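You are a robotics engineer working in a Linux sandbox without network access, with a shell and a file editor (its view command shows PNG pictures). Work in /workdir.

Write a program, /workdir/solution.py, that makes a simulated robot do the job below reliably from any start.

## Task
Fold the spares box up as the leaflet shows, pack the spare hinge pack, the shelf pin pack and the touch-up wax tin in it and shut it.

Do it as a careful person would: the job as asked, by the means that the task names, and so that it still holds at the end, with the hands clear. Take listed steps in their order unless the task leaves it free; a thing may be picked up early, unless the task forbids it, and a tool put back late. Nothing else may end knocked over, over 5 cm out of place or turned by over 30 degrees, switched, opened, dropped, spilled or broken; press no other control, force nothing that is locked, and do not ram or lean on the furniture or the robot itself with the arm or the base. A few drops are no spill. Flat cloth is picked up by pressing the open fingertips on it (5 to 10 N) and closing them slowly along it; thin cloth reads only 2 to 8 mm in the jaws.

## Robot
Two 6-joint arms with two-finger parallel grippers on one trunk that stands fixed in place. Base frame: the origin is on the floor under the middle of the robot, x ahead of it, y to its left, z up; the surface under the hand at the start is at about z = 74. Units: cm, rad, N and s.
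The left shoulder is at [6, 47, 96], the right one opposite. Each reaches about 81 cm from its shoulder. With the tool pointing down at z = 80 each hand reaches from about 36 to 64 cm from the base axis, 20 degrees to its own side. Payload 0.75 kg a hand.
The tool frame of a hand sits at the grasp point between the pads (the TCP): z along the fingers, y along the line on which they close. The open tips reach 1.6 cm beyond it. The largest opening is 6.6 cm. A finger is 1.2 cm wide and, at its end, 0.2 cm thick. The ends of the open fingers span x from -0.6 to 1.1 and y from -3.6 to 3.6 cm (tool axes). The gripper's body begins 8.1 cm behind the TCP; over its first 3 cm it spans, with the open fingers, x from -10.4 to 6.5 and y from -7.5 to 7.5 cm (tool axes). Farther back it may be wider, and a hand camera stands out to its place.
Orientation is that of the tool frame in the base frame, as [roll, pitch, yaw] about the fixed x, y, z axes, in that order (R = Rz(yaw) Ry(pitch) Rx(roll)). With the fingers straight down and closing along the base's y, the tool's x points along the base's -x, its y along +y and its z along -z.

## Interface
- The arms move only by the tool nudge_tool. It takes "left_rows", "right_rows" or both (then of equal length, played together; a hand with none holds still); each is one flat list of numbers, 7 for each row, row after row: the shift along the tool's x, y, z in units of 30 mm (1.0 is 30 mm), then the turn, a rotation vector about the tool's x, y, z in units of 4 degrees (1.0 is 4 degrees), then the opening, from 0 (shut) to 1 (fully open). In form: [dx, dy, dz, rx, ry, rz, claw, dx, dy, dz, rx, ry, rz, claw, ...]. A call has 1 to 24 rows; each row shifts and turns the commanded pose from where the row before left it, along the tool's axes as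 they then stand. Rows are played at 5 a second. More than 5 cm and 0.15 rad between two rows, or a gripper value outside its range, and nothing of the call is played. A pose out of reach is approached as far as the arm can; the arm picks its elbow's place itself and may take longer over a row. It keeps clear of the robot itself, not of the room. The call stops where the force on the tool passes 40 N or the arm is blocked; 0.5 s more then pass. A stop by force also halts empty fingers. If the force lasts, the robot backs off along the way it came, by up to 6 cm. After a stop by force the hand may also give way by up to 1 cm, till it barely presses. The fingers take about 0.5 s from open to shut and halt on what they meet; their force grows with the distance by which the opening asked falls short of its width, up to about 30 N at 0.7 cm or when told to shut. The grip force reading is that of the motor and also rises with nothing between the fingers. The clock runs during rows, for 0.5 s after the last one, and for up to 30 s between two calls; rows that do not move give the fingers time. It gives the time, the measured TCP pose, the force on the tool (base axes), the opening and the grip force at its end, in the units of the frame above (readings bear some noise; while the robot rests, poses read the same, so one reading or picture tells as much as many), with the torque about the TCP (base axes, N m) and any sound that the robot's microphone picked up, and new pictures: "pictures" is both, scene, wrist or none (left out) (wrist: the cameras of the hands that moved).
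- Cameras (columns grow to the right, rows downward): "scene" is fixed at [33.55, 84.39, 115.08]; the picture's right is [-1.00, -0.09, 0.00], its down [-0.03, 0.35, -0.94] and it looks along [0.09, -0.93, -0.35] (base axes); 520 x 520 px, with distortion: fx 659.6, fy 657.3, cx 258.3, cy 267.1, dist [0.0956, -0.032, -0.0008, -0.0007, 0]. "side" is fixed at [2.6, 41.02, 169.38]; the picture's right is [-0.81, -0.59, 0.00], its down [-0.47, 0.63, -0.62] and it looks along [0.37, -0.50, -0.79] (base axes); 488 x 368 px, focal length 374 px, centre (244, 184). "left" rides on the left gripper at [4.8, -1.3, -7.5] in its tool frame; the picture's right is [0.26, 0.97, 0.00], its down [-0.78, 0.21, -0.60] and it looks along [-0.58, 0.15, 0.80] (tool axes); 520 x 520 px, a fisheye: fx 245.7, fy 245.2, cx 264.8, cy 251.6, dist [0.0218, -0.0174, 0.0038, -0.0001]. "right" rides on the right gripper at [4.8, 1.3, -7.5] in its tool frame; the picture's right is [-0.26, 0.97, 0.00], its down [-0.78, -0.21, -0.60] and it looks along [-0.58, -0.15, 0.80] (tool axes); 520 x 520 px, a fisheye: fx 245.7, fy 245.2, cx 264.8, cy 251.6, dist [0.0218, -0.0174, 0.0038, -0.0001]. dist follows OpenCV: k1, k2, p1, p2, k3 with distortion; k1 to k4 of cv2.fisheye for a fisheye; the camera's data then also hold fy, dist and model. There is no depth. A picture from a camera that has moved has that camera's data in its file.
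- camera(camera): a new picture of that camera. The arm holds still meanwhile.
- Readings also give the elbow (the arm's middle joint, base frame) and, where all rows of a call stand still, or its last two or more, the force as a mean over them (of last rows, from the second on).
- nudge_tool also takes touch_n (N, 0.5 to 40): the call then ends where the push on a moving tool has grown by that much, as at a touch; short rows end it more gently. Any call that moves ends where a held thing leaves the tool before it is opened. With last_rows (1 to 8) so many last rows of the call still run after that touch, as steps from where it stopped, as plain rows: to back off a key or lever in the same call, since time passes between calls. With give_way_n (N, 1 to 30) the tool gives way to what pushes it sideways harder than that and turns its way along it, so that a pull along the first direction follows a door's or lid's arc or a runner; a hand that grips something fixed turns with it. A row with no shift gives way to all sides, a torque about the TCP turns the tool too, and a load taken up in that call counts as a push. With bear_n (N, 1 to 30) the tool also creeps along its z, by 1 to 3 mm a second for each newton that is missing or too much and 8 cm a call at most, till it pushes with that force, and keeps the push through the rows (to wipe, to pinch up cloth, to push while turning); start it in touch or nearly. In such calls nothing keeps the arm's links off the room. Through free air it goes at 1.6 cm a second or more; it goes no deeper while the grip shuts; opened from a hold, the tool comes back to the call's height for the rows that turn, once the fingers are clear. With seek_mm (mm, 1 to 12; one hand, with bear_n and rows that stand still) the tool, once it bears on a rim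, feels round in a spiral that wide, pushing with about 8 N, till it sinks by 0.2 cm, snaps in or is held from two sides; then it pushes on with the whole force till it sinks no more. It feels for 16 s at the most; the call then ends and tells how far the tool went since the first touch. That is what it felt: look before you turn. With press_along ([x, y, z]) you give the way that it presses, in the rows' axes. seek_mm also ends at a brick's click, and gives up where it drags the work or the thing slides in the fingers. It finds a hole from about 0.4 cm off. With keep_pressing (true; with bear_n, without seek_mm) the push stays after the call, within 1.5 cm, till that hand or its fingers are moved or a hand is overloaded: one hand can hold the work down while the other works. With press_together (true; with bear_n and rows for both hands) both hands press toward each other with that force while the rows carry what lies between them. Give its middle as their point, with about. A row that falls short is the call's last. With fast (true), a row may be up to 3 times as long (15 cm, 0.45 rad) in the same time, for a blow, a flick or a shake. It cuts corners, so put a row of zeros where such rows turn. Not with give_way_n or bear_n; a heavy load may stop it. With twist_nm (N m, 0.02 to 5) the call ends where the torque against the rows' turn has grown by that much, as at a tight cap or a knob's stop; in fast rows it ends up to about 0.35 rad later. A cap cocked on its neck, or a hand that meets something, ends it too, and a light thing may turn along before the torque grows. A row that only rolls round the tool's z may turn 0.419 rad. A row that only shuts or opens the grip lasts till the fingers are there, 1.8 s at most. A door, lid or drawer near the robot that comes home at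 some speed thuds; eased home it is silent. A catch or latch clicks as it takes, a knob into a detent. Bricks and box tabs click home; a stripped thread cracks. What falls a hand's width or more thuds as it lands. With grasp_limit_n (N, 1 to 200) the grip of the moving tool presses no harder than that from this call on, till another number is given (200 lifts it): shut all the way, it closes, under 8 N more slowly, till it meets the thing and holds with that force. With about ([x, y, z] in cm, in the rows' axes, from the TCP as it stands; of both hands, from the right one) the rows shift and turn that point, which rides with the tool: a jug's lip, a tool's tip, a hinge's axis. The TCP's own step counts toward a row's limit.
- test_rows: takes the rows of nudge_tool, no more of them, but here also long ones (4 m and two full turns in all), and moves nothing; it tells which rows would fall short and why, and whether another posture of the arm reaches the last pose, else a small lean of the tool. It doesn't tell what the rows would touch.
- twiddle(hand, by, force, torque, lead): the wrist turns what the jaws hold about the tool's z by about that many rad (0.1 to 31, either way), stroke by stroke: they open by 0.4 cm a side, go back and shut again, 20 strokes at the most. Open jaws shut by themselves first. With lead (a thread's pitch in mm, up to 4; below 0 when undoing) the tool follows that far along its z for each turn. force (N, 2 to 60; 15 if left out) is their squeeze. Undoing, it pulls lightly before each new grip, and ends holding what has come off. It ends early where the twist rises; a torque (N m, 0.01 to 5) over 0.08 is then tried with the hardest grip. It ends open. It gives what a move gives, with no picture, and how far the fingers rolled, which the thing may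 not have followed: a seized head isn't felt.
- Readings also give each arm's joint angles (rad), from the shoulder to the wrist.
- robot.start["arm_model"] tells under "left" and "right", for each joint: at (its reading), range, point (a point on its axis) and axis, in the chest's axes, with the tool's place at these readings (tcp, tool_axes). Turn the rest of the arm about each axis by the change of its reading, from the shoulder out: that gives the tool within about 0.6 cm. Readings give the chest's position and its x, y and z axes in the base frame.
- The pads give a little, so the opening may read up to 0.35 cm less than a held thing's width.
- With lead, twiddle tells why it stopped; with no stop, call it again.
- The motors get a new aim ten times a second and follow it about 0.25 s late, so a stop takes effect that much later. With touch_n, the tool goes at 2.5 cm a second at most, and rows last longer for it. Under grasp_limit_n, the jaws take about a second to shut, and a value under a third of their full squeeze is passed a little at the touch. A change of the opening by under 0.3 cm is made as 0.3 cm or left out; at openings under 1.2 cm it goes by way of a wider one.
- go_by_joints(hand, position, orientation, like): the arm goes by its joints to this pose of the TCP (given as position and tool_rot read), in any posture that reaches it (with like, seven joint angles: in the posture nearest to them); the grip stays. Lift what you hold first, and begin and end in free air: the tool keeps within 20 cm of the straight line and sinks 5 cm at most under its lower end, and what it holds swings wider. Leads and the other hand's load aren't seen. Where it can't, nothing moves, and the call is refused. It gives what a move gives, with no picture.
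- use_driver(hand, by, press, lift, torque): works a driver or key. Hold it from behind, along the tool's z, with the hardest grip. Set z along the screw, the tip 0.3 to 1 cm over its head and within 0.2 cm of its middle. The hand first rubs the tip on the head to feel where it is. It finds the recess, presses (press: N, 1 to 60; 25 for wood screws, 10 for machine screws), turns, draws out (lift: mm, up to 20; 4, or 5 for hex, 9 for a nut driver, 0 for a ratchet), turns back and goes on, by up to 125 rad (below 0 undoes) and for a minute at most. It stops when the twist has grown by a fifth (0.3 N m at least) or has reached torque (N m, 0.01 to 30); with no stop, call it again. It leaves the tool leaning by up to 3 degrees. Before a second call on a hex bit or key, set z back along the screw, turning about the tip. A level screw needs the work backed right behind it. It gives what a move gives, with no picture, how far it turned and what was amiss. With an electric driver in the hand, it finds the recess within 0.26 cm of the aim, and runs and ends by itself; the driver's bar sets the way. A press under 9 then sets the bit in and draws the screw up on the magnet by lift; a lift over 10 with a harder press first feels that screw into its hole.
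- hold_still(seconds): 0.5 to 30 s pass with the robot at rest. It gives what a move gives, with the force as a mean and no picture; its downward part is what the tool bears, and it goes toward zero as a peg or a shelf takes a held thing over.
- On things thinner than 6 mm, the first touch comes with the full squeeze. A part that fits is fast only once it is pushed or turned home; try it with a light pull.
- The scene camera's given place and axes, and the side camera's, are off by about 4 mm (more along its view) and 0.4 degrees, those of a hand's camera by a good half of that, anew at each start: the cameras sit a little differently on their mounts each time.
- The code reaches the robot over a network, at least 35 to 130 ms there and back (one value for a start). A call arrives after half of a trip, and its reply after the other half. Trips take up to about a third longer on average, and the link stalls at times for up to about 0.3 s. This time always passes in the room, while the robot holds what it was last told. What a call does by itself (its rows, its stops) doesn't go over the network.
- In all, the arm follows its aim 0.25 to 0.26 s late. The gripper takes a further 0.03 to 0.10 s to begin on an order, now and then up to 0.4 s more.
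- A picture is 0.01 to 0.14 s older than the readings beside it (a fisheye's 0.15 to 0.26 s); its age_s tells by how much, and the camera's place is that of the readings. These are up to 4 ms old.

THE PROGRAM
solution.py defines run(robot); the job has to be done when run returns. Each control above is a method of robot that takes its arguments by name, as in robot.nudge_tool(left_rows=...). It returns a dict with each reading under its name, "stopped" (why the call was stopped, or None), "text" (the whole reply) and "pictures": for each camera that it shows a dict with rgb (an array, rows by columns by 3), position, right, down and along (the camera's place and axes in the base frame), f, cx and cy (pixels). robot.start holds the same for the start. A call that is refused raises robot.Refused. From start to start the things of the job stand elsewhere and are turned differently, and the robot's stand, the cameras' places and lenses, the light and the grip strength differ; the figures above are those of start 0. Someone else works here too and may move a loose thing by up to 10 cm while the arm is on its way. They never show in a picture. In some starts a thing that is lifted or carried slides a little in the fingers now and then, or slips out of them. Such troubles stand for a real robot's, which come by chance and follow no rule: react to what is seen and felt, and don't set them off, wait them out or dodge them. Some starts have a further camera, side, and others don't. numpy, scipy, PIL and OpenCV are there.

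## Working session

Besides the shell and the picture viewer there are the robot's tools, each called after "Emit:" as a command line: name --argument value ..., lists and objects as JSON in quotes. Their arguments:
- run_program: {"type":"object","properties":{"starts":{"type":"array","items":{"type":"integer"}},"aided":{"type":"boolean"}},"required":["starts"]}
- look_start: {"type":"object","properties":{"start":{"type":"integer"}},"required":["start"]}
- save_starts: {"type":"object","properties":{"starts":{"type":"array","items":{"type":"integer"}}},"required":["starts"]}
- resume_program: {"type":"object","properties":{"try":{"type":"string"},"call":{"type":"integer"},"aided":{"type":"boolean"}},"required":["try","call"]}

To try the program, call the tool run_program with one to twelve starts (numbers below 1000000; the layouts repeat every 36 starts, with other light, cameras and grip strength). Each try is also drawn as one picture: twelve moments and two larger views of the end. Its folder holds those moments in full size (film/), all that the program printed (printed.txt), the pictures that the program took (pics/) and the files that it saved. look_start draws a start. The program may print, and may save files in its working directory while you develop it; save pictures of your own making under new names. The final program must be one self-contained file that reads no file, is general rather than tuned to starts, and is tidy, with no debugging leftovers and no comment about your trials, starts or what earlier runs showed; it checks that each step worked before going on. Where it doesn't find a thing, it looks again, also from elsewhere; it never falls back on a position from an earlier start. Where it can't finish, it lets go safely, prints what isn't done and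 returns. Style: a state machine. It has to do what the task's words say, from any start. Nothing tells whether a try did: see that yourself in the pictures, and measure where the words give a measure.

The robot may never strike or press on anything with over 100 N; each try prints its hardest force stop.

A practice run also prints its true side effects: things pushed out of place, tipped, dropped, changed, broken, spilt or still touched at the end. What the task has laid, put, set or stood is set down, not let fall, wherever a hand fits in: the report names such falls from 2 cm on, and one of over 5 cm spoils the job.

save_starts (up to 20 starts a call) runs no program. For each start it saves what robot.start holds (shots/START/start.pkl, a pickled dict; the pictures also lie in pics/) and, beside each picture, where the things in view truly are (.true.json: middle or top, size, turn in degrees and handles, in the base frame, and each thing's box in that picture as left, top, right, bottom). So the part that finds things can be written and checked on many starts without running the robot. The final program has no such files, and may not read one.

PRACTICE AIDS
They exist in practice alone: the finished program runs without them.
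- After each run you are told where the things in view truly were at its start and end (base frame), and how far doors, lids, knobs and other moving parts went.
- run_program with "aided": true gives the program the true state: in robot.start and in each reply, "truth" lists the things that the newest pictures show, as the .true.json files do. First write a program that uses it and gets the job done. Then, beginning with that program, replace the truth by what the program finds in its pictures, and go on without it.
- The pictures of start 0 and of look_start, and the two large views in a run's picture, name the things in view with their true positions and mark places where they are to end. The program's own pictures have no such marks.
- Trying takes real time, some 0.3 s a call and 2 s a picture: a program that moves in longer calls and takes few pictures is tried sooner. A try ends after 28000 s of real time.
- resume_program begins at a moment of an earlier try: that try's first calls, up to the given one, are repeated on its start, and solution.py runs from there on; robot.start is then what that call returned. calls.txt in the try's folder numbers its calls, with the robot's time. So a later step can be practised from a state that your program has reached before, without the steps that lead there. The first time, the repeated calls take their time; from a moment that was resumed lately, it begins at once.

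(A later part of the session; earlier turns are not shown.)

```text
truly, at the end (base frame, cm): spares box middle [38.3, -5.0, 74.1], turned 0.0 degrees; spare hinge pack middle [41.9, -5.2, 75.5], turned 90.0 degrees; spares box inside top [38.3, -4.9, 74.3], turned 0.0 degrees; shelf pin pack middle [34.5, -8.2, 75.4], turned 91.0 degrees; touch-up wax tin middle [34.6, -0.8, 75.5], turned 149.0 degrees; spares box wall top middle [38.2, -13.4, 79.5], turned to 83.6 degrees (shut 90.0, open 0.0); spares box left front ear middle [31.5, -13.4, 76.8], turned to 89.6 degrees (shut 90.0, open 0.0); spares box front wall middle [38.2, -13.7, 76.8], turned to 89.5 degrees (shut 90.0, open 0.0); spares box inner wall middle [38.2, -13.0, 76.9], turned to 95.6 degrees (shut 90.0, open 0.0); spares box lid flap middle [38.2, -12.6, 76.8], turned to 86.0 degrees (shut 90.0, open 0.0); spares box right front ear middle [45.0, -13.4, 76.8], turned to 89.6 degrees (shut 90.0, open 0.0); spares box left side middle [28.6, -5.0, 76.8], turned to 89.5 degrees (shut 90.0, open 0.0); spares box left lid wing middle [29.1, -4.6, 77.2], turned to 90.9 degrees (shut 90.0, open 0.0); spares box lid middle [38.3, -4.3, 79.2], turned to 93.8 degrees (shut 90.0, open 0.0); spares box left back ear middle [31.5, 3.3, 76.8], turned to 89.5 degrees (shut 90.0, open 0.0); spares box back wall middle [38.3, 3.7, 76.8], turned to 87.7 degrees (shut 90.0, open 0.0)
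truly, parts that move: spares box back wall turns from 90 (shut) to 0 (open) degrees: -0 at the start, -0.3 to 90.5 on the way, 87.7 at the end; spares box right back ear turns from 90 (shut) to 0 (open) degrees: 0 at the start, -27.9 to 145.7 on the way, 89.5 at the end; spares box lid turns from 90 (shut) to 0 (open) degrees: 0 at the start, -1.7 to 93.8 on the way, 93.8 at the end; spares box inner wall turns from 90 (shut) to 0 (open) degrees: -0 at the start, -0 to 109.1 on the way, 95.6 at the end; spares box right lid wing turns from 90 (shut) to 0 (open) degrees: 0 at the start, 0 to 153.4 on the way, 90.8 at the end; spares box wall top turns from 90 (shut) to 0 (open) degrees: -0 at the start, -3 to 104.9 on the way, 83.6 at the end; spares box left back ear turns from 90 (shut) to 0 (open) degrees: 0 at the start, -50.7 to 142.3 on the way, 89.5 at the end; spares box right side turns from 90 (shut) to 0 (open) degrees: 0 at the start, 0 to 146.8 on the way, 89.5 at the end
crease_inner_wall: stopped in row 4 (right hand): the force on the tool passed its limit at 49 N (the readings are from after the stop); the commanded pose is now the measured one
ears: can't make out the near front ear
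END 938 143 gap -1

start 174: the program ran to its end; ended at 1991 s after 922 calls; force stops 0; side effects: none; picture: runs/130_start174/film.png
truly, at the start (base frame, cm): spares box middle [28.9, -13.2, 74.1], turned 13.0 degrees; spare hinge pack middle [55.8, -29.8, 75.2], turned -98.0 degrees; spares box inside top [28.9, -13.0, 74.3], turned 13.0 degrees; shelf pin pack middle [34.2, -43.8, 75.1], turned 70.0 degrees; touch-up wax tin middle [33.7, 39.0, 75.2], turned 102.0 degrees; spares box right back ear middle [38.3, 0.6, 74.1], turned to 0.0 degrees (shut 90.0, open 0.0); spares box right lid wing middle [34.7, 11.3, 74.1], turned to 0.0 degrees (shut 90.0, open 0.0); spares box back wall middle [26.3, -2.2, 74.1], turned to -0.0 degrees (shut 90.0, open 0.0); spares box lid middle [23.8, 8.3, 74.1], turned to 0.0 degrees (shut 90.0, open 0.0); spares box right side middle [40.9, -10.4, 74.1], turned to 0.0 degrees (shut 90.0, open 0.0); spares box lid flap middle [21.4, 18.4, 74.1], turned to 0.0 degrees (shut 90.0, open 0.0); spares box inner wall middle [32.9, -30.0, 74.1], turned to -0.0 degrees (shut 90.0, open 0.0); spares box right front ear middle [43.5, -21.3, 74.1], turned to -0.0 degrees (shut 90.0, open 0.0); spares box wall top middle [32.2, -27.1, 74.1], turned to -0.0 degrees (shut 90.0, open 0.0); spares box left back ear middle [14.4, -5.1, 74.1], turned to 0.0 degrees (shut 90.0, open 0.0); spares box front wall middle [31.5, -24.2, 74.1], turned to -0.0 degrees (shut 90.0, open 0.0)
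truly, at the end (base frame, cm): spares box middle [39.2, -7.4, 74.1], turned -4.0 degrees; spare hinge pack middle [42.7, -7.7, 75.5], turned -94.0 degrees; spares box inside top [39.2, -7.3, 74.3], turned -4.0 degrees; shelf pin pack middle [35.3, -10.4, 75.4], turned 86.0 degrees; touch-up wax tin middle [35.7, -3.5, 75.5], turned 26.0 degrees; spares box wall top middle [38.6, -15.8, 79.5], turned to 81.9 degrees (shut 90.0, open 0.0); spares box left front ear middle [31.9, -15.3, 76.8], turned to 89.6 degrees (shut 90.0, open 0.0); spares box front wall middle [38.6, -16.1, 76.8], turned to 89.5 degrees (shut 90.0, open 0.0); spares box inner wall middle [38.7, -15.4, 76.9], turned to 97.3 degrees (shut 90.0, open 0.0); spares box lid flap middle [38.7, -14.9, 76.7], turned to 85.7 degrees (shut 90.0, open 0.0); spares box right front ear middle [45.4, -16.2, 76.8], turned to 89.6 degrees (shut 90.0, open 0.0); spares box lid middle [39.3, -6.7, 79.2], turned to 94.1 degrees (shut 90.0, open 0.0); spares box left side middle [29.6, -6.8, 76.8], turned to 89.6 degrees (shut 90.0, open 0.0); spares box left lid wing middle [30.1, -6.4, 77.1], turned to 91.2 degrees (shut 90.0, open 0.0); spares box right side middle [48.9, -8.1, 76.8], turned to 89.6 degrees (shut 90.0, open 0.0); spares box right lid wing middle [48.4, -7.6, 77.1], turned to 90.4 degrees (shut 90.0, open 0.0)
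truly, parts that move: spares box right back ear turns from 90 (shut) to 0 (open) degrees: 0 at the start, -27.9 to 149.3 on the way, 89.5 at the end; spares box right lid wing turns from 90 (shut) to 0 (open) degrees: 0 at the start, 0 to 152.3 on the way, 90.4 at the end; spares box back wall turns from 90 (shut) to 0 (open) degrees: -0 at the start, -0.2 to 90.5 on the way, 87.7 at the end; spares box lid turns from 90 (shut) to 0 (open) degrees: 0 at the start, -1.5 to 94.1 on the way, 94.1 at the end; spares box right side turns from 90 (shut) to 0 (open) degrees: 0 at the start, 0 to 146.7 on the way, 89.6 at the end; spares box lid flap turns from 90 (shut) to 0 (open) degrees: 0 at the start, -11.7 to 124.7 on the way, 85.7 at the end; spares box inner wall turns from 90 (shut) to 0 (open) degrees: -0 at the start, -0 to 109.6 on the way, 97.3 at the end; spares box right front ear turns from 90 (shut) to 0 (open) degrees: -0 at the start, -27.9 to 149.8 on the way, 89.6 at the end
END 922 137 gap 0

start 175: the program ran to its end; ended at 2127 s after 958 calls; force stops 2, the hardest at 40 N; side effects: none; picture: runs/130_start175/film.png
truly, at the start (base frame, cm): spares box middle [40.2, -14.3, 74.1], turned 22.0 degrees; spare hinge pack middle [41.9, -41.9, 75.2], turned 178.0 degrees; spares box inside top [40.2, -14.2, 74.3], turned 22.0 degrees; shelf pin pack middle [28.8, -44.1, 75.1], turned 62.0 degrees; touch-up wax tin middle [45.2, 26.3, 75.2], turned -97.0 degrees; spares box back wall middle [36.1, -3.8, 74.1], turned to -0.0 degrees (shut 90.0, open 0.0); spares box lid middle [32.1, 6.2, 74.1], turned to 0.0 degrees (shut 90.0, open 0.0); spares box left back ear middle [24.7, -8.4, 74.1], turned to 0.0 degrees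 (shut 90.0, open 0.0); spares box left lid wing middle [21.5, 2.4, 74.1], turned to 0.0 degrees (shut 90.0, open 0.0); spares box lid flap middle [28.2, 15.8, 74.1], turned to 0.0 degrees (shut 90.0, open 0.0); spares box right lid wing middle [42.4, 10.7, 74.1], turned to 0.0 degrees (shut 90.0, open 0.0); spares box left side middle [28.8, -18.9, 74.1], turned to 0.0 degrees (shut 90.0, open 0.0); spares box right back ear middle [47.5, 0.7, 74.1], turned to 0.0 degrees (shut 90.0, open 0.0); spares box left front ear middle [33.0, -29.3, 74.1], turned to -0.0 degrees (shut 90.0, open 0.0); spares box inner wall middle [46.6, -30.4, 74.1], turned to -0.0 degrees (shut 90.0, open 0.0); spares box right side middle [51.7, -9.8, 74.1], turned to 0.0 degrees (shut 90.0, open 0.0)
truly, at the end (base frame, cm): spares box middle [34.6, -9.3, 74.1], turned 4.0 degrees; spare hinge pack middle [38.4, -8.7, 75.5], turned -86.0 degrees; spares box inside top [34.6, -9.2, 74.3], turned 4.0 degrees; shelf pin pack middle [30.8, -12.9, 75.4], turned 93.0 degrees; touch-up wax tin middle [30.6, -6.2, 75.5], turned 142.0 degrees; spares box wall top middle [35.2, -17.7, 79.5], turned to 84.4 degrees (shut 90.0, open 0.0); spares box left front ear middle [28.4, -18.1, 76.8], turned to 89.6 degrees (shut 90.0, open 0.0); spares box front wall middle [35.2, -18.0, 76.8], turned to 89.5 degrees (shut 90.0, open 0.0); spares box inner wall middle [35.1, -17.3, 76.9], turned to 94.8 degrees (shut 90.0, open 0.0); spares box lid flap middle [35.1, -16.8, 76.8], turned to 85.8 degrees (shut 90.0, open 0.0); spares box lid middle [34.6, -8.6, 79.2], turned to 94.0 degrees (shut 90.0, open 0.0); spares box left side middle [25.0, -9.9, 76.8], turned to 89.7 degrees (shut 90.0, open 0.0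); spares box left lid wing middle [25.4, -9.5, 77.1], turned to 90.0 degrees (shut 90.0, open 0.0); spares box right lid wing middle [43.8, -8.3, 77.1], turned to 91.2 degrees (shut 90.0, open 0.0); spares box right side middle [44.3, -8.7, 76.8], turned to 89.5 degrees (shut 90.0, open 0.0); spares box left back ear middle [27.4, -1.4, 76.8], turned to 89.5 degrees (shut 90.0, open 0.0)
truly, parts that move: spares box back wall turns from 90 (shut) to 0 (open) degrees: -0 at the start, -0.5 to 90.5 on the way, 87.7 at the end; spares box lid turns from 90 (shut) to 0 (open) degrees: 0 at the start, -1.6 to 94 on the way, 94 at the end; spares box left back ear turns from 90 (shut) to 0 (open) degrees: 0 at the start, -52.8 to 145.2 on the way, 89.5 at the end; spares box left lid wing turns from 90 (shut) to 0 (open) degrees: 0 at the start, 0 to 151.6 on the way, 90 at the end; spares box lid flap turns from 90 (shut) to 0 (open) degrees: 0 at the start, -11.6 to 120.1 on the way, 85.8 at the end; spares box right lid wing turns from 90 (shut) to 0 (open) degrees: 0 at the start, 0 to 154.2 on the way, 91.2 at the end; spares box left side turns from 90 (shut) to 0 (open) degrees: 0 at the start, 0 to 153 on the way, 89.7 at the end; spares box right back ear turns from 90 (shut) to 0 (open) degrees: 0 at the start, -27.9 to 145.3 on the way, 89.5 at the end
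sides: stopped in row 4 (right hand): the force on the tool passed its limit at 40 N (the readings are from after the stop); the commanded pose is now the measured one
back_wall: stopped in row 1 (right hand): the force on the tool passed its limit at 40 N (the readings are from after the stop); the commanded pose is now the measured one
END 958 145 gap 0

start 176: the program ran to its end; ended at 1870 s after 875 calls; force stops 0; side effects: none; picture: runs/130_start176/film.png
truly, at the start (base frame, cm): spares box middle [34.8, -5.7, 74.1], turned -2.0 degrees; spare hinge pack middle [48.5, -26.9, 75.2], turned 116.0 degrees; spares box inside top [34.8, -5.6, 74.3], turned -2.0 degrees; shelf pin pack middle [37.5, -36.5, 75.1], turned -5.0 degrees; touch-up wax tin middle [33.1, 34.0, 75.2], turned -14.0 degrees; spares box back wall middle [35.3, 5.6, 74.1], turned to -0.0 degrees (shut 90.0, open 0.0); spares box lid middle [35.7, 16.4, 74.1], turned to 0.0 degrees (shut 90.0, open 0.0); spares box left back ear middle [23.0, 6.0, 74.1], turned to 0.0 degrees (shut 90.0, open 0.0); spares box right back ear middle [47.6, 5.0, 74.1], turned to 0.0 degrees (shut 90.0, open 0.0); spares box left lid wing middle [24.5, 17.2, 74.1], turned to 0.0 degrees (shut 90.0, open 0.0); spares box right lid wing middle [47.0, 16.2, 74.1], turned to 0.0 degrees (shut 90.0, open 0.0); spares box inner wall middle [34.0, -23.0, 74.1], turned to -0.0 degrees (shut 90.0, open 0.0); spares box left side middle [22.5, -5.2, 74.1], turned to 0.0 degrees (shut 90.0, open 0.0); spares box wall top middle [34.2, -20.0, 74.1], turned to -0.0 degrees (shut 90.0, open 0.0); spares box right side middle [47.1, -6.3, 74.1], turned to 0.0 degrees (shut 90.0, open 0.0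); spares box right front ear middle [46.6, -17.5, 74.1], turned to -0.0 degrees (shut 90.0, open 0.0)
truly, at the end (base frame, cm): spares box middle [38.4, -7.3, 74.1], turned -4.0 degrees; spare hinge pack middle [42.0, -7.5, 75.5], turned -94.0 degrees; spares box inside top [38.4, -7.1, 74.3], turned -4.0 degrees; shelf pin pack middle [34.4, -10.5, 75.4], turned 86.0 degrees; touch-up wax tin middle [34.7, -3.6, 75.5], turned -88.0 degrees; spares box wall top middle [37.8, -15.6, 79.5], turned to 82.7 degrees (shut 90.0, open 0.0); spares box left front ear middle [31.1, -15.1, 76.8], turned to 89.6 degrees (shut 90.0, open 0.0); spares box front wall middle [37.7, -15.9, 76.8], turned to 89.5 degrees (shut 90.0, open 0.0); spares box inner wall middle [37.8, -15.2, 76.9], turned to 96.4 degrees (shut 90.0, open 0.0); spares box lid flap middle [37.8, -14.8, 76.7], turned to 85.7 degrees (shut 90.0, open 0.0); spares box right front ear middle [44.5, -16.1, 76.8], turned to 89.6 degrees (shut 90.0, open 0.0); spares box lid middle [38.5, -6.6, 79.2], turned to 94.1 degrees (shut 90.0, open 0.0); spares box left side middle [28.8, -6.5, 76.8], turned to 89.8 degrees (shut 90.0, open 0.0); spares box left lid wing middle [29.3, -6.1, 77.1], turned to 90.8 degrees (shut 90.0, open 0.0); spares box right lid wing middle [47.5, -7.6, 77.1], turned to 92.2 degrees (shut 90.0, open 0.0); spares box right side middle [48.1, -8.0, 76.8], turned to 89.6 degrees (shut 90.0, open 0.0)
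truly, parts that move: spares box back wall turns from 90 (shut) to 0 (open) degrees: -0 at the start, -0.2 to 90.5 on the way, 87.7 at the end; spares box lid turns from 90 (shut) to 0 (open) degrees: 0 at the start, -1.6 to 94.1 on the way, 94.1 at the end; spares box left back ear turns from 90 (shut) to 0 (open) degrees: 0 at the start, -61 to 146 on the way, 89.5 at the end; spares box right back ear turns from 90 (shut) to 0 (open) degrees: 0 at the start, -27.9 to 146 on the way, 89.5 at the end; spares box left lid wing turns from 90 (shut) to 0 (open) degrees: 0 at the start, 0 to 152.9 on the way, 90.8 at the end; spares box right lid wing turns from 90 (shut) to 0 (open) degrees: 0 at the start, 0 to 156.4 on the way, 92.2 at the end; spares box inner wall turns from 90 (shut) to 0 (open) degrees: -0 at the start, -0 to 103.8 on the way, 96.4 at the end; spares box left side turns from 90 (shut) to 0 (open) degrees: 0 at the start, 0 to 155.5 on the way, 89.8 at the end
END 875 134 gap -0

start 177: the program ran to its end; ended at 2232 s after 1026 calls; force stops 1, the hardest at 40 N; side effects: none; picture: runs/130_start177/film.png
truly, at the start (base frame, cm): spares box middle [39.3, -18.6, 74.1], turned -22.0 degrees; spare hinge pack middle [48.6, -56.2, 75.2], turned 52.0 degrees; spares box inside top [39.3, -18.4, 74.3], turned -22.0 degrees; shelf pin pack middle [33.6, -41.7, 75.1], turned -19.0 degrees; touch-up wax tin middle [37.3, 23.2, 75.2], turned -111.0 degrees; spares box left back ear middle [32.0, -3.6, 74.1], turned to 0.0 degrees (shut 90.0, open 0.0); spares box left side middle [27.8, -14.0, 74.1], turned to 0.0 degrees (shut 90.0, open 0.0); spares box left lid wing middle [37.1, 6.4, 74.1], turned to 0.0 degrees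 (shut 90.0, open 0.0); spares box back wall middle [43.4, -8.1, 74.1], turned to -0.0 degrees (shut 90.0, open 0.0); spares box lid middle [47.4, 2.0, 74.1], turned to 0.0 degrees (shut 90.0, open 0.0); spares box left front ear middle [23.7, -24.5, 74.1], turned to -0.0 degrees (shut 90.0, open 0.0); spares box inner wall middle [32.9, -34.6, 74.1], turned to -0.0 degrees (shut 90.0, open 0.0); spares box wall top middle [33.9, -31.9, 74.1], turned to -0.0 degrees (shut 90.0, open 0.0); spares box front wall middle [35.1, -29.1, 74.1], turned to -0.0 degrees (shut 90.0, open 0.0); spares box right front ear middle [46.5, -33.6, 74.1], turned to -0.0 degrees (shut 90.0, open 0.0); spares box right back ear middle [54.8, -12.7, 74.1], turned to 0.0 degrees (shut 90.0, open 0.0)
truly, at the end (base frame, cm): spares box middle [38.2, -4.5, 74.1], turned 0.0 degrees; spare hinge pack middle [41.7, -4.4, 75.5], turned 91.0 degrees; spares box inside top [38.2, -4.3, 74.3], turned 0.0 degrees; shelf pin pack middle [34.1, -7.4, 75.4], turned 91.0 degrees; touch-up wax tin middle [34.3, -0.8, 75.5], turned 136.0 degrees; spares box wall top middle [38.2, -12.8, 79.5], turned to 82.9 degrees (shut 90.0, open 0.0); spares box left front ear middle [31.5, -12.8, 76.8], turned to 89.6 degrees (shut 90.0, open 0.0); spares box front wall middle [38.2, -13.1, 76.8], turned to 89.5 degrees (shut 90.0, open 0.0); spares box inner wall middle [38.2, -12.4, 76.9], turned to 96.2 degrees (shut 90.0, open 0.0); spares box lid flap middle [38.2, -12.0, 76.8], turned to 86.1 degrees (shut 90.0, open 0.0); spares box right front ear middle [45.0, -12.8, 76.8], turned to 89.6 degrees (shut 90.0, open 0.0); spares box left side middle [28.5, -4.5, 76.8], turned to 89.7 degrees (shut 90.0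, open 0.0); spares box left lid wing middle [29.0, -4.1, 77.2], turned to 91.8 degrees (shut 90.0, open 0.0); spares box lid middle [38.2, -3.7, 79.2], turned to 93.7 degrees (shut 90.0, open 0.0); spares box left back ear middle [31.4, 3.8, 76.8], turned to 89.5 degrees (shut 90.0, open 0.0); spares box back wall middle [38.1, 4.3, 76.8], turned to 87.7 degrees (shut 90.0, open 0.0)
truly, parts that move: spares box left back ear turns from 90 (shut) to 0 (open) degrees: 0 at the start, -62.2 to 143.7 on the way, 89.5 at the end; spares box left side turns from 90 (shut) to 0 (open) degrees: 0 at the start, 0 to 155.9 on the way, 89.7 at the end; spares box left lid wing turns from 90 (shut) to 0 (open) degrees: 0 at the start, 0 to 154.5 on the way, 91.8 at the end; spares box back wall turns from 90 (shut) to 0 (open) degrees: -0 at the start, -0.3 to 90.5 on the way, 87.7 at the end; spares box lid turns from 90 (shut) to 0 (open) degrees: 0 at the start, -2.4 to 93.7 on the way, 93.7 at the end; spares box left front ear turns from 90 (shut) to 0 (open) degrees: -0 at the start, -62.3 to 143.2 on the way, 89.6 at the end; spares box inner wall turns from 90 (shut) to 0 (open) degrees: -0 at the start, -0 to 109.4 on the way, 96.2 at the end; spares box wall top turns from 90 (shut) to 0 (open) degrees: -0 at the start, -0.9 to 103.8 on the way, 82.9 at the end
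back_wall: stopped in row 1 (right hand): the force on the tool passed its limit at 40 N (the readings are from after the stop); the commanded pose is now the measured one
lid_flaps: can't make out the flap
END 1026 153 gap 0

start 178: the program ran to its end; ended at 2036 s after 944 calls; force stops 1, the hardest at 40 N; side effects: none; picture: runs/130_start178/film.png
truly, at the start (base frame, cm): spares box middle [39.0, 7.9, 74.1], turned 25.0 degrees; spare hinge pack middle [36.0, -34.0, 75.2], turned 92.0 degrees; spares box inside top [38.9, 8.0, 74.3], turned 25.0 degrees; shelf pin pack middle [45.8, -21.3, 75.1], turned -100.0 degrees; touch-up wax tin middle [48.8, 35.1, 75.2], turned -59.0 degrees; spares box back wall middle [34.2, 18.1, 74.1], turned to -0.0 degrees (shut 90.0, open 0.0); spares box right back ear middle [45.4, 23.2, 74.1], turned to 0.0 degrees (shut 90.0, open 0.0); spares box right side middle [50.1, 13.0, 74.1], turned to 0.0 degrees (shut 90.0, open 0.0); spares box inner wall middle [46.2, -7.8, 74.1], turned to -0.0 degrees (shut 90.0, open 0.0); spares box left front ear middle [32.5, -7.5, 74.1], turned to -0.0 degrees (shut 90.0, open 0.0); spares box wall top middle [45.0, -5.1, 74.1], turned to -0.0 degrees (shut 90.0, open 0.0); spares box left back ear middle [23.1, 12.9, 74.1], turned to 0.0 degrees (shut 90.0, open 0.0); spares box lid middle [29.7, 27.9, 74.1], turned to 0.0 degrees (shut 90.0, open 0.0); spares box left side middle [27.8, 2.7, 74.1], turned to 0.0 degrees (shut 90.0, open 0.0); spares box front wall middle [43.7, -2.4, 74.1], turned to -0.0 degrees (shut 90.0, open 0.0); spares box right lid wing middle [39.7, 33.0, 74.1], turned to 0.0 degrees (shut 90.0, open 0.0)
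truly, at the end (base frame, cm): spares box middle [38.9, -7.3, 74.1], turned -5.0 degrees; spare hinge pack middle [42.3, -7.8, 75.5], turned -95.0 degrees; spares box inside top [38.9, -7.1, 74.3], turned -5.0 degrees; shelf pin pack middle [34.7, -10.7, 75.4], turned -94.0 degrees; touch-up wax tin middle [35.3, -3.4, 75.5], turned -146.0 degrees; spares box wall top middle [38.2, -15.6, 79.5], turned to 81.6 degrees (shut 90.0, open 0.0); spares box left front ear middle [31.5, -15.1, 76.8], turned to 89.6 degrees (shut 90.0, open 0.0); spares box front wall middle [38.2, -16.0, 76.8], turned to 89.5 degrees (shut 90.0, open 0.0); spares box inner wall middle [38.2, -15.3, 76.9], turned to 97.6 degrees (shut 90.0, open 0.0); spares box lid flap middle [38.3, -14.8, 76.7], turned to 85.7 degrees (shut 90.0, open 0.0); spares box right front ear middle [44.9, -16.2, 76.8], turned to 89.6 degrees (shut 90.0, open 0.0); spares box lid middle [38.9, -6.6, 79.2], turned to 94.1 degrees (shut 90.0, open 0.0); spares box left side middle [29.2, -6.5, 76.8], turned to 89.6 degrees (shut 90.0, open 0.0); spares box left lid wing middle [29.8, -6.2, 77.1], turned to 92.7 degrees (shut 90.0, open 0.0); spares box right lid wing middle [48.0, -7.6, 77.1], turned to 91.8 degrees (shut 90.0, open 0.0); spares box right side middle [48.5, -8.1, 76.8], turned to 89.6 degrees (shut 90.0, open 0.0)
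truly, parts that move: spares box back wall turns from 90 (shut) to 0 (open) degrees: -0 at the start, -0.1 to 90.5 on the way, 87.7 at the end; spares box right back ear turns from 90 (shut) to 0 (open) degrees: 0 at the start, -27.9 to 145.4 on the way, 89.6 at the end; spares box right side turns from 90 (shut) to 0 (open) degrees: 0 at the start, 0 to 146.8 on the way, 89.6 at the end; spares box inner wall turns from 90 (shut) to 0 (open) degrees: -0 at the start, -0 to 109.7 on the way, 97.6 at the end; spares box left front ear turns from 90 (shut) to 0 (open) degrees: -0 at the start, -58 to 146.9 on the way, 89.6 at the end; spares box wall top turns from 90 (shut) to 0 (open) degrees: -0 at the start, -1.9 to 104.6 on the way, 81.6 at the end; spares box left back ear turns from 90 (shut) to 0 (open) degrees: 0 at the start, -58 to 141.5 on the way, 89.5 at the end; spares box lid turns from 90 (shut) to 0 (open) degrees: 0 at the start, -1.5 to 94.1 on the way, 94.1 at the end
back_wall: stopped in row 1 (right hand): the force on the tool passed its limit at 40 N (the readings are from after the stop); the commanded pose is now the measured one
END 944 139 gap -0

start 179: the program ran to its end; ended at 1912 s after 888 calls; force stops 0; side effects: none; picture: runs/130_start179/film.png
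truly, at the start (base frame, cm): spares box middle [37.0, -6.8, 74.1], turned -10.0 degrees; spare hinge pack middle [43.9, -41.1, 75.2], turned -14.0 degrees; spares box inside top [37.1, -6.7, 74.3], turned -10.0 degrees; shelf pin pack middle [34.0, -39.6, 75.1], turned -86.0 degrees; touch-up wax tin middle [58.3, 32.4, 75.2], turned 144.0 degrees; spares box inner wall middle [33.9, -23.8, 74.1], turned to -0.0 degrees (shut 90.0, open 0.0); spares box wall top middle [34.4, -20.9, 74.1], turned to -0.0 degrees (shut 90.0, open 0.0); spares box front wall middle [35.0, -18.0, 74.1], turned to -0.0 degrees (shut 90.0, open 0.0); spares box right front ear middle [47.1, -20.1, 74.1], turned to -0.0 degrees (shut 90.0, open 0.0); spares box left front ear middle [22.9, -15.7, 74.1], turned to -0.0 degrees (shut 90.0, open 0.0); spares box left side middle [24.9, -4.6, 74.1], turned to 0.0 degrees (shut 90.0, open 0.0); spares box left back ear middle [27.0, 6.5, 74.1], turned to 0.0 degrees (shut 90.0, open 0.0); spares box right side middle [49.1, -9.1, 74.1], turned to 0.0 degrees (shut 90.0, open 0.0); spares box back wall middle [39.1, 4.3, 74.1], turned to -0.0 degrees (shut 90.0, open 0.0); spares box left lid wing middle [30.0, 17.3, 74.1], turned to 0.0 degrees (shut 90.0, open 0.0); spares box lid middle [41.0, 14.9, 74.1], turned to 0.0 degrees (shut 90.0, open 0.0)
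truly, at the end (base frame, cm): spares box middle [37.8, -6.8, 74.1], turned -3.0 degrees; spare hinge pack middle [41.2, -6.6, 75.5], turned 86.0 degrees; spares box inside top [37.8, -6.6, 74.3], turned -3.0 degrees; shelf pin pack middle [33.9, -10.1, 75.4], turned -93.0 degrees; touch-up wax tin middle [34.2, -2.7, 75.5], turned 61.0 degrees; spares box wall top middle [37.3, -15.1, 79.5], turned to 83.9 degrees (shut 90.0, open 0.0); spares box left front ear middle [30.6, -14.7, 76.8], turned to 89.6 degrees (shut 90.0, open 0.0); spares box front wall middle [37.3, -15.4, 76.8], turned to 89.5 degrees (shut 90.0, open 0.0); spares box inner wall middle [37.3, -14.7, 76.9], turned to 95.3 degrees (shut 90.0, open 0.0); spares box lid flap middle [37.4, -14.3, 76.7], turned to 85.6 degrees (shut 90.0, open 0.0); spares box right front ear middle [44.1, -15.5, 76.8], turned to 89.6 degrees (shut 90.0, open 0.0); spares box lid middle [37.8, -6.1, 79.2], turned to 94.1 degrees (shut 90.0, open 0.0); spares box left side middle [28.1, -6.2, 76.8], turned to 89.8 degrees (shut 90.0, open 0.0); spares box left lid wing middle [28.7, -5.8, 77.1], turned to 92.7 degrees (shut 90.0, open 0.0); spares box right lid wing middle [46.8, -6.8, 77.1], turned to 94.2 degrees (shut 90.0, open 0.0); spares box right side middle [47.4, -7.3, 76.8], turned to 89.6 degrees (shut 90.0, open 0.0)
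truly, parts that move: spares box inner wall turns from 90 (shut) to 0 (open) degrees: -0 at the start, -0 to 108.5 on the way, 95.3 at the end; spares box wall top turns from 90 (shut) to 0 (open) degrees: -0 at the start, -1.2 to 109.3 on the way, 83.9 at the end; spares box front wall turns from 90 (shut) to 0 (open) degrees: -0 at the start, -0.3 to 90.5 on the way, 89.5 at the end; spares box right front ear turns from 90 (shut) to 0 (open) degrees: -0 at the start, -27.9 to 149.9 on the way, 89.6 at the end; spares box left front ear turns from 90 (shut) to 0 (open) degrees: -0 at the start, -69.8 to 144.5 on the way, 89.6 at the end; spares box left side turns from 90 (shut) to 0 (open) degrees: 0 at the start, 0 to 158.2 on the way, 89.8 at the end; spares box left back ear turns from 90 (shut) to 0 (open) degrees: 0 at the start, -69.7 to 144.1 on the way, 89.5 at the end; spares box right side turns from 90 (shut) to 0 (open) degrees: 0 at the start, 0 to 146.7 on the way, 89.6 at the end
END 888 133 gap 0
```

```bash
cd /workdir && ls && cat build.sh
```

```text
__pycache__
build.sh
cand_095.py
cand_108.py
cand_120.py
cand_130.py
dev
go.sh
good_085.py
old
pics
runs
shots
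solution.py
src
start0
tools
v
#!/bin/bash
cd /workdir; cat src/[a-g]_*.py > ${1:-solution.py}
```

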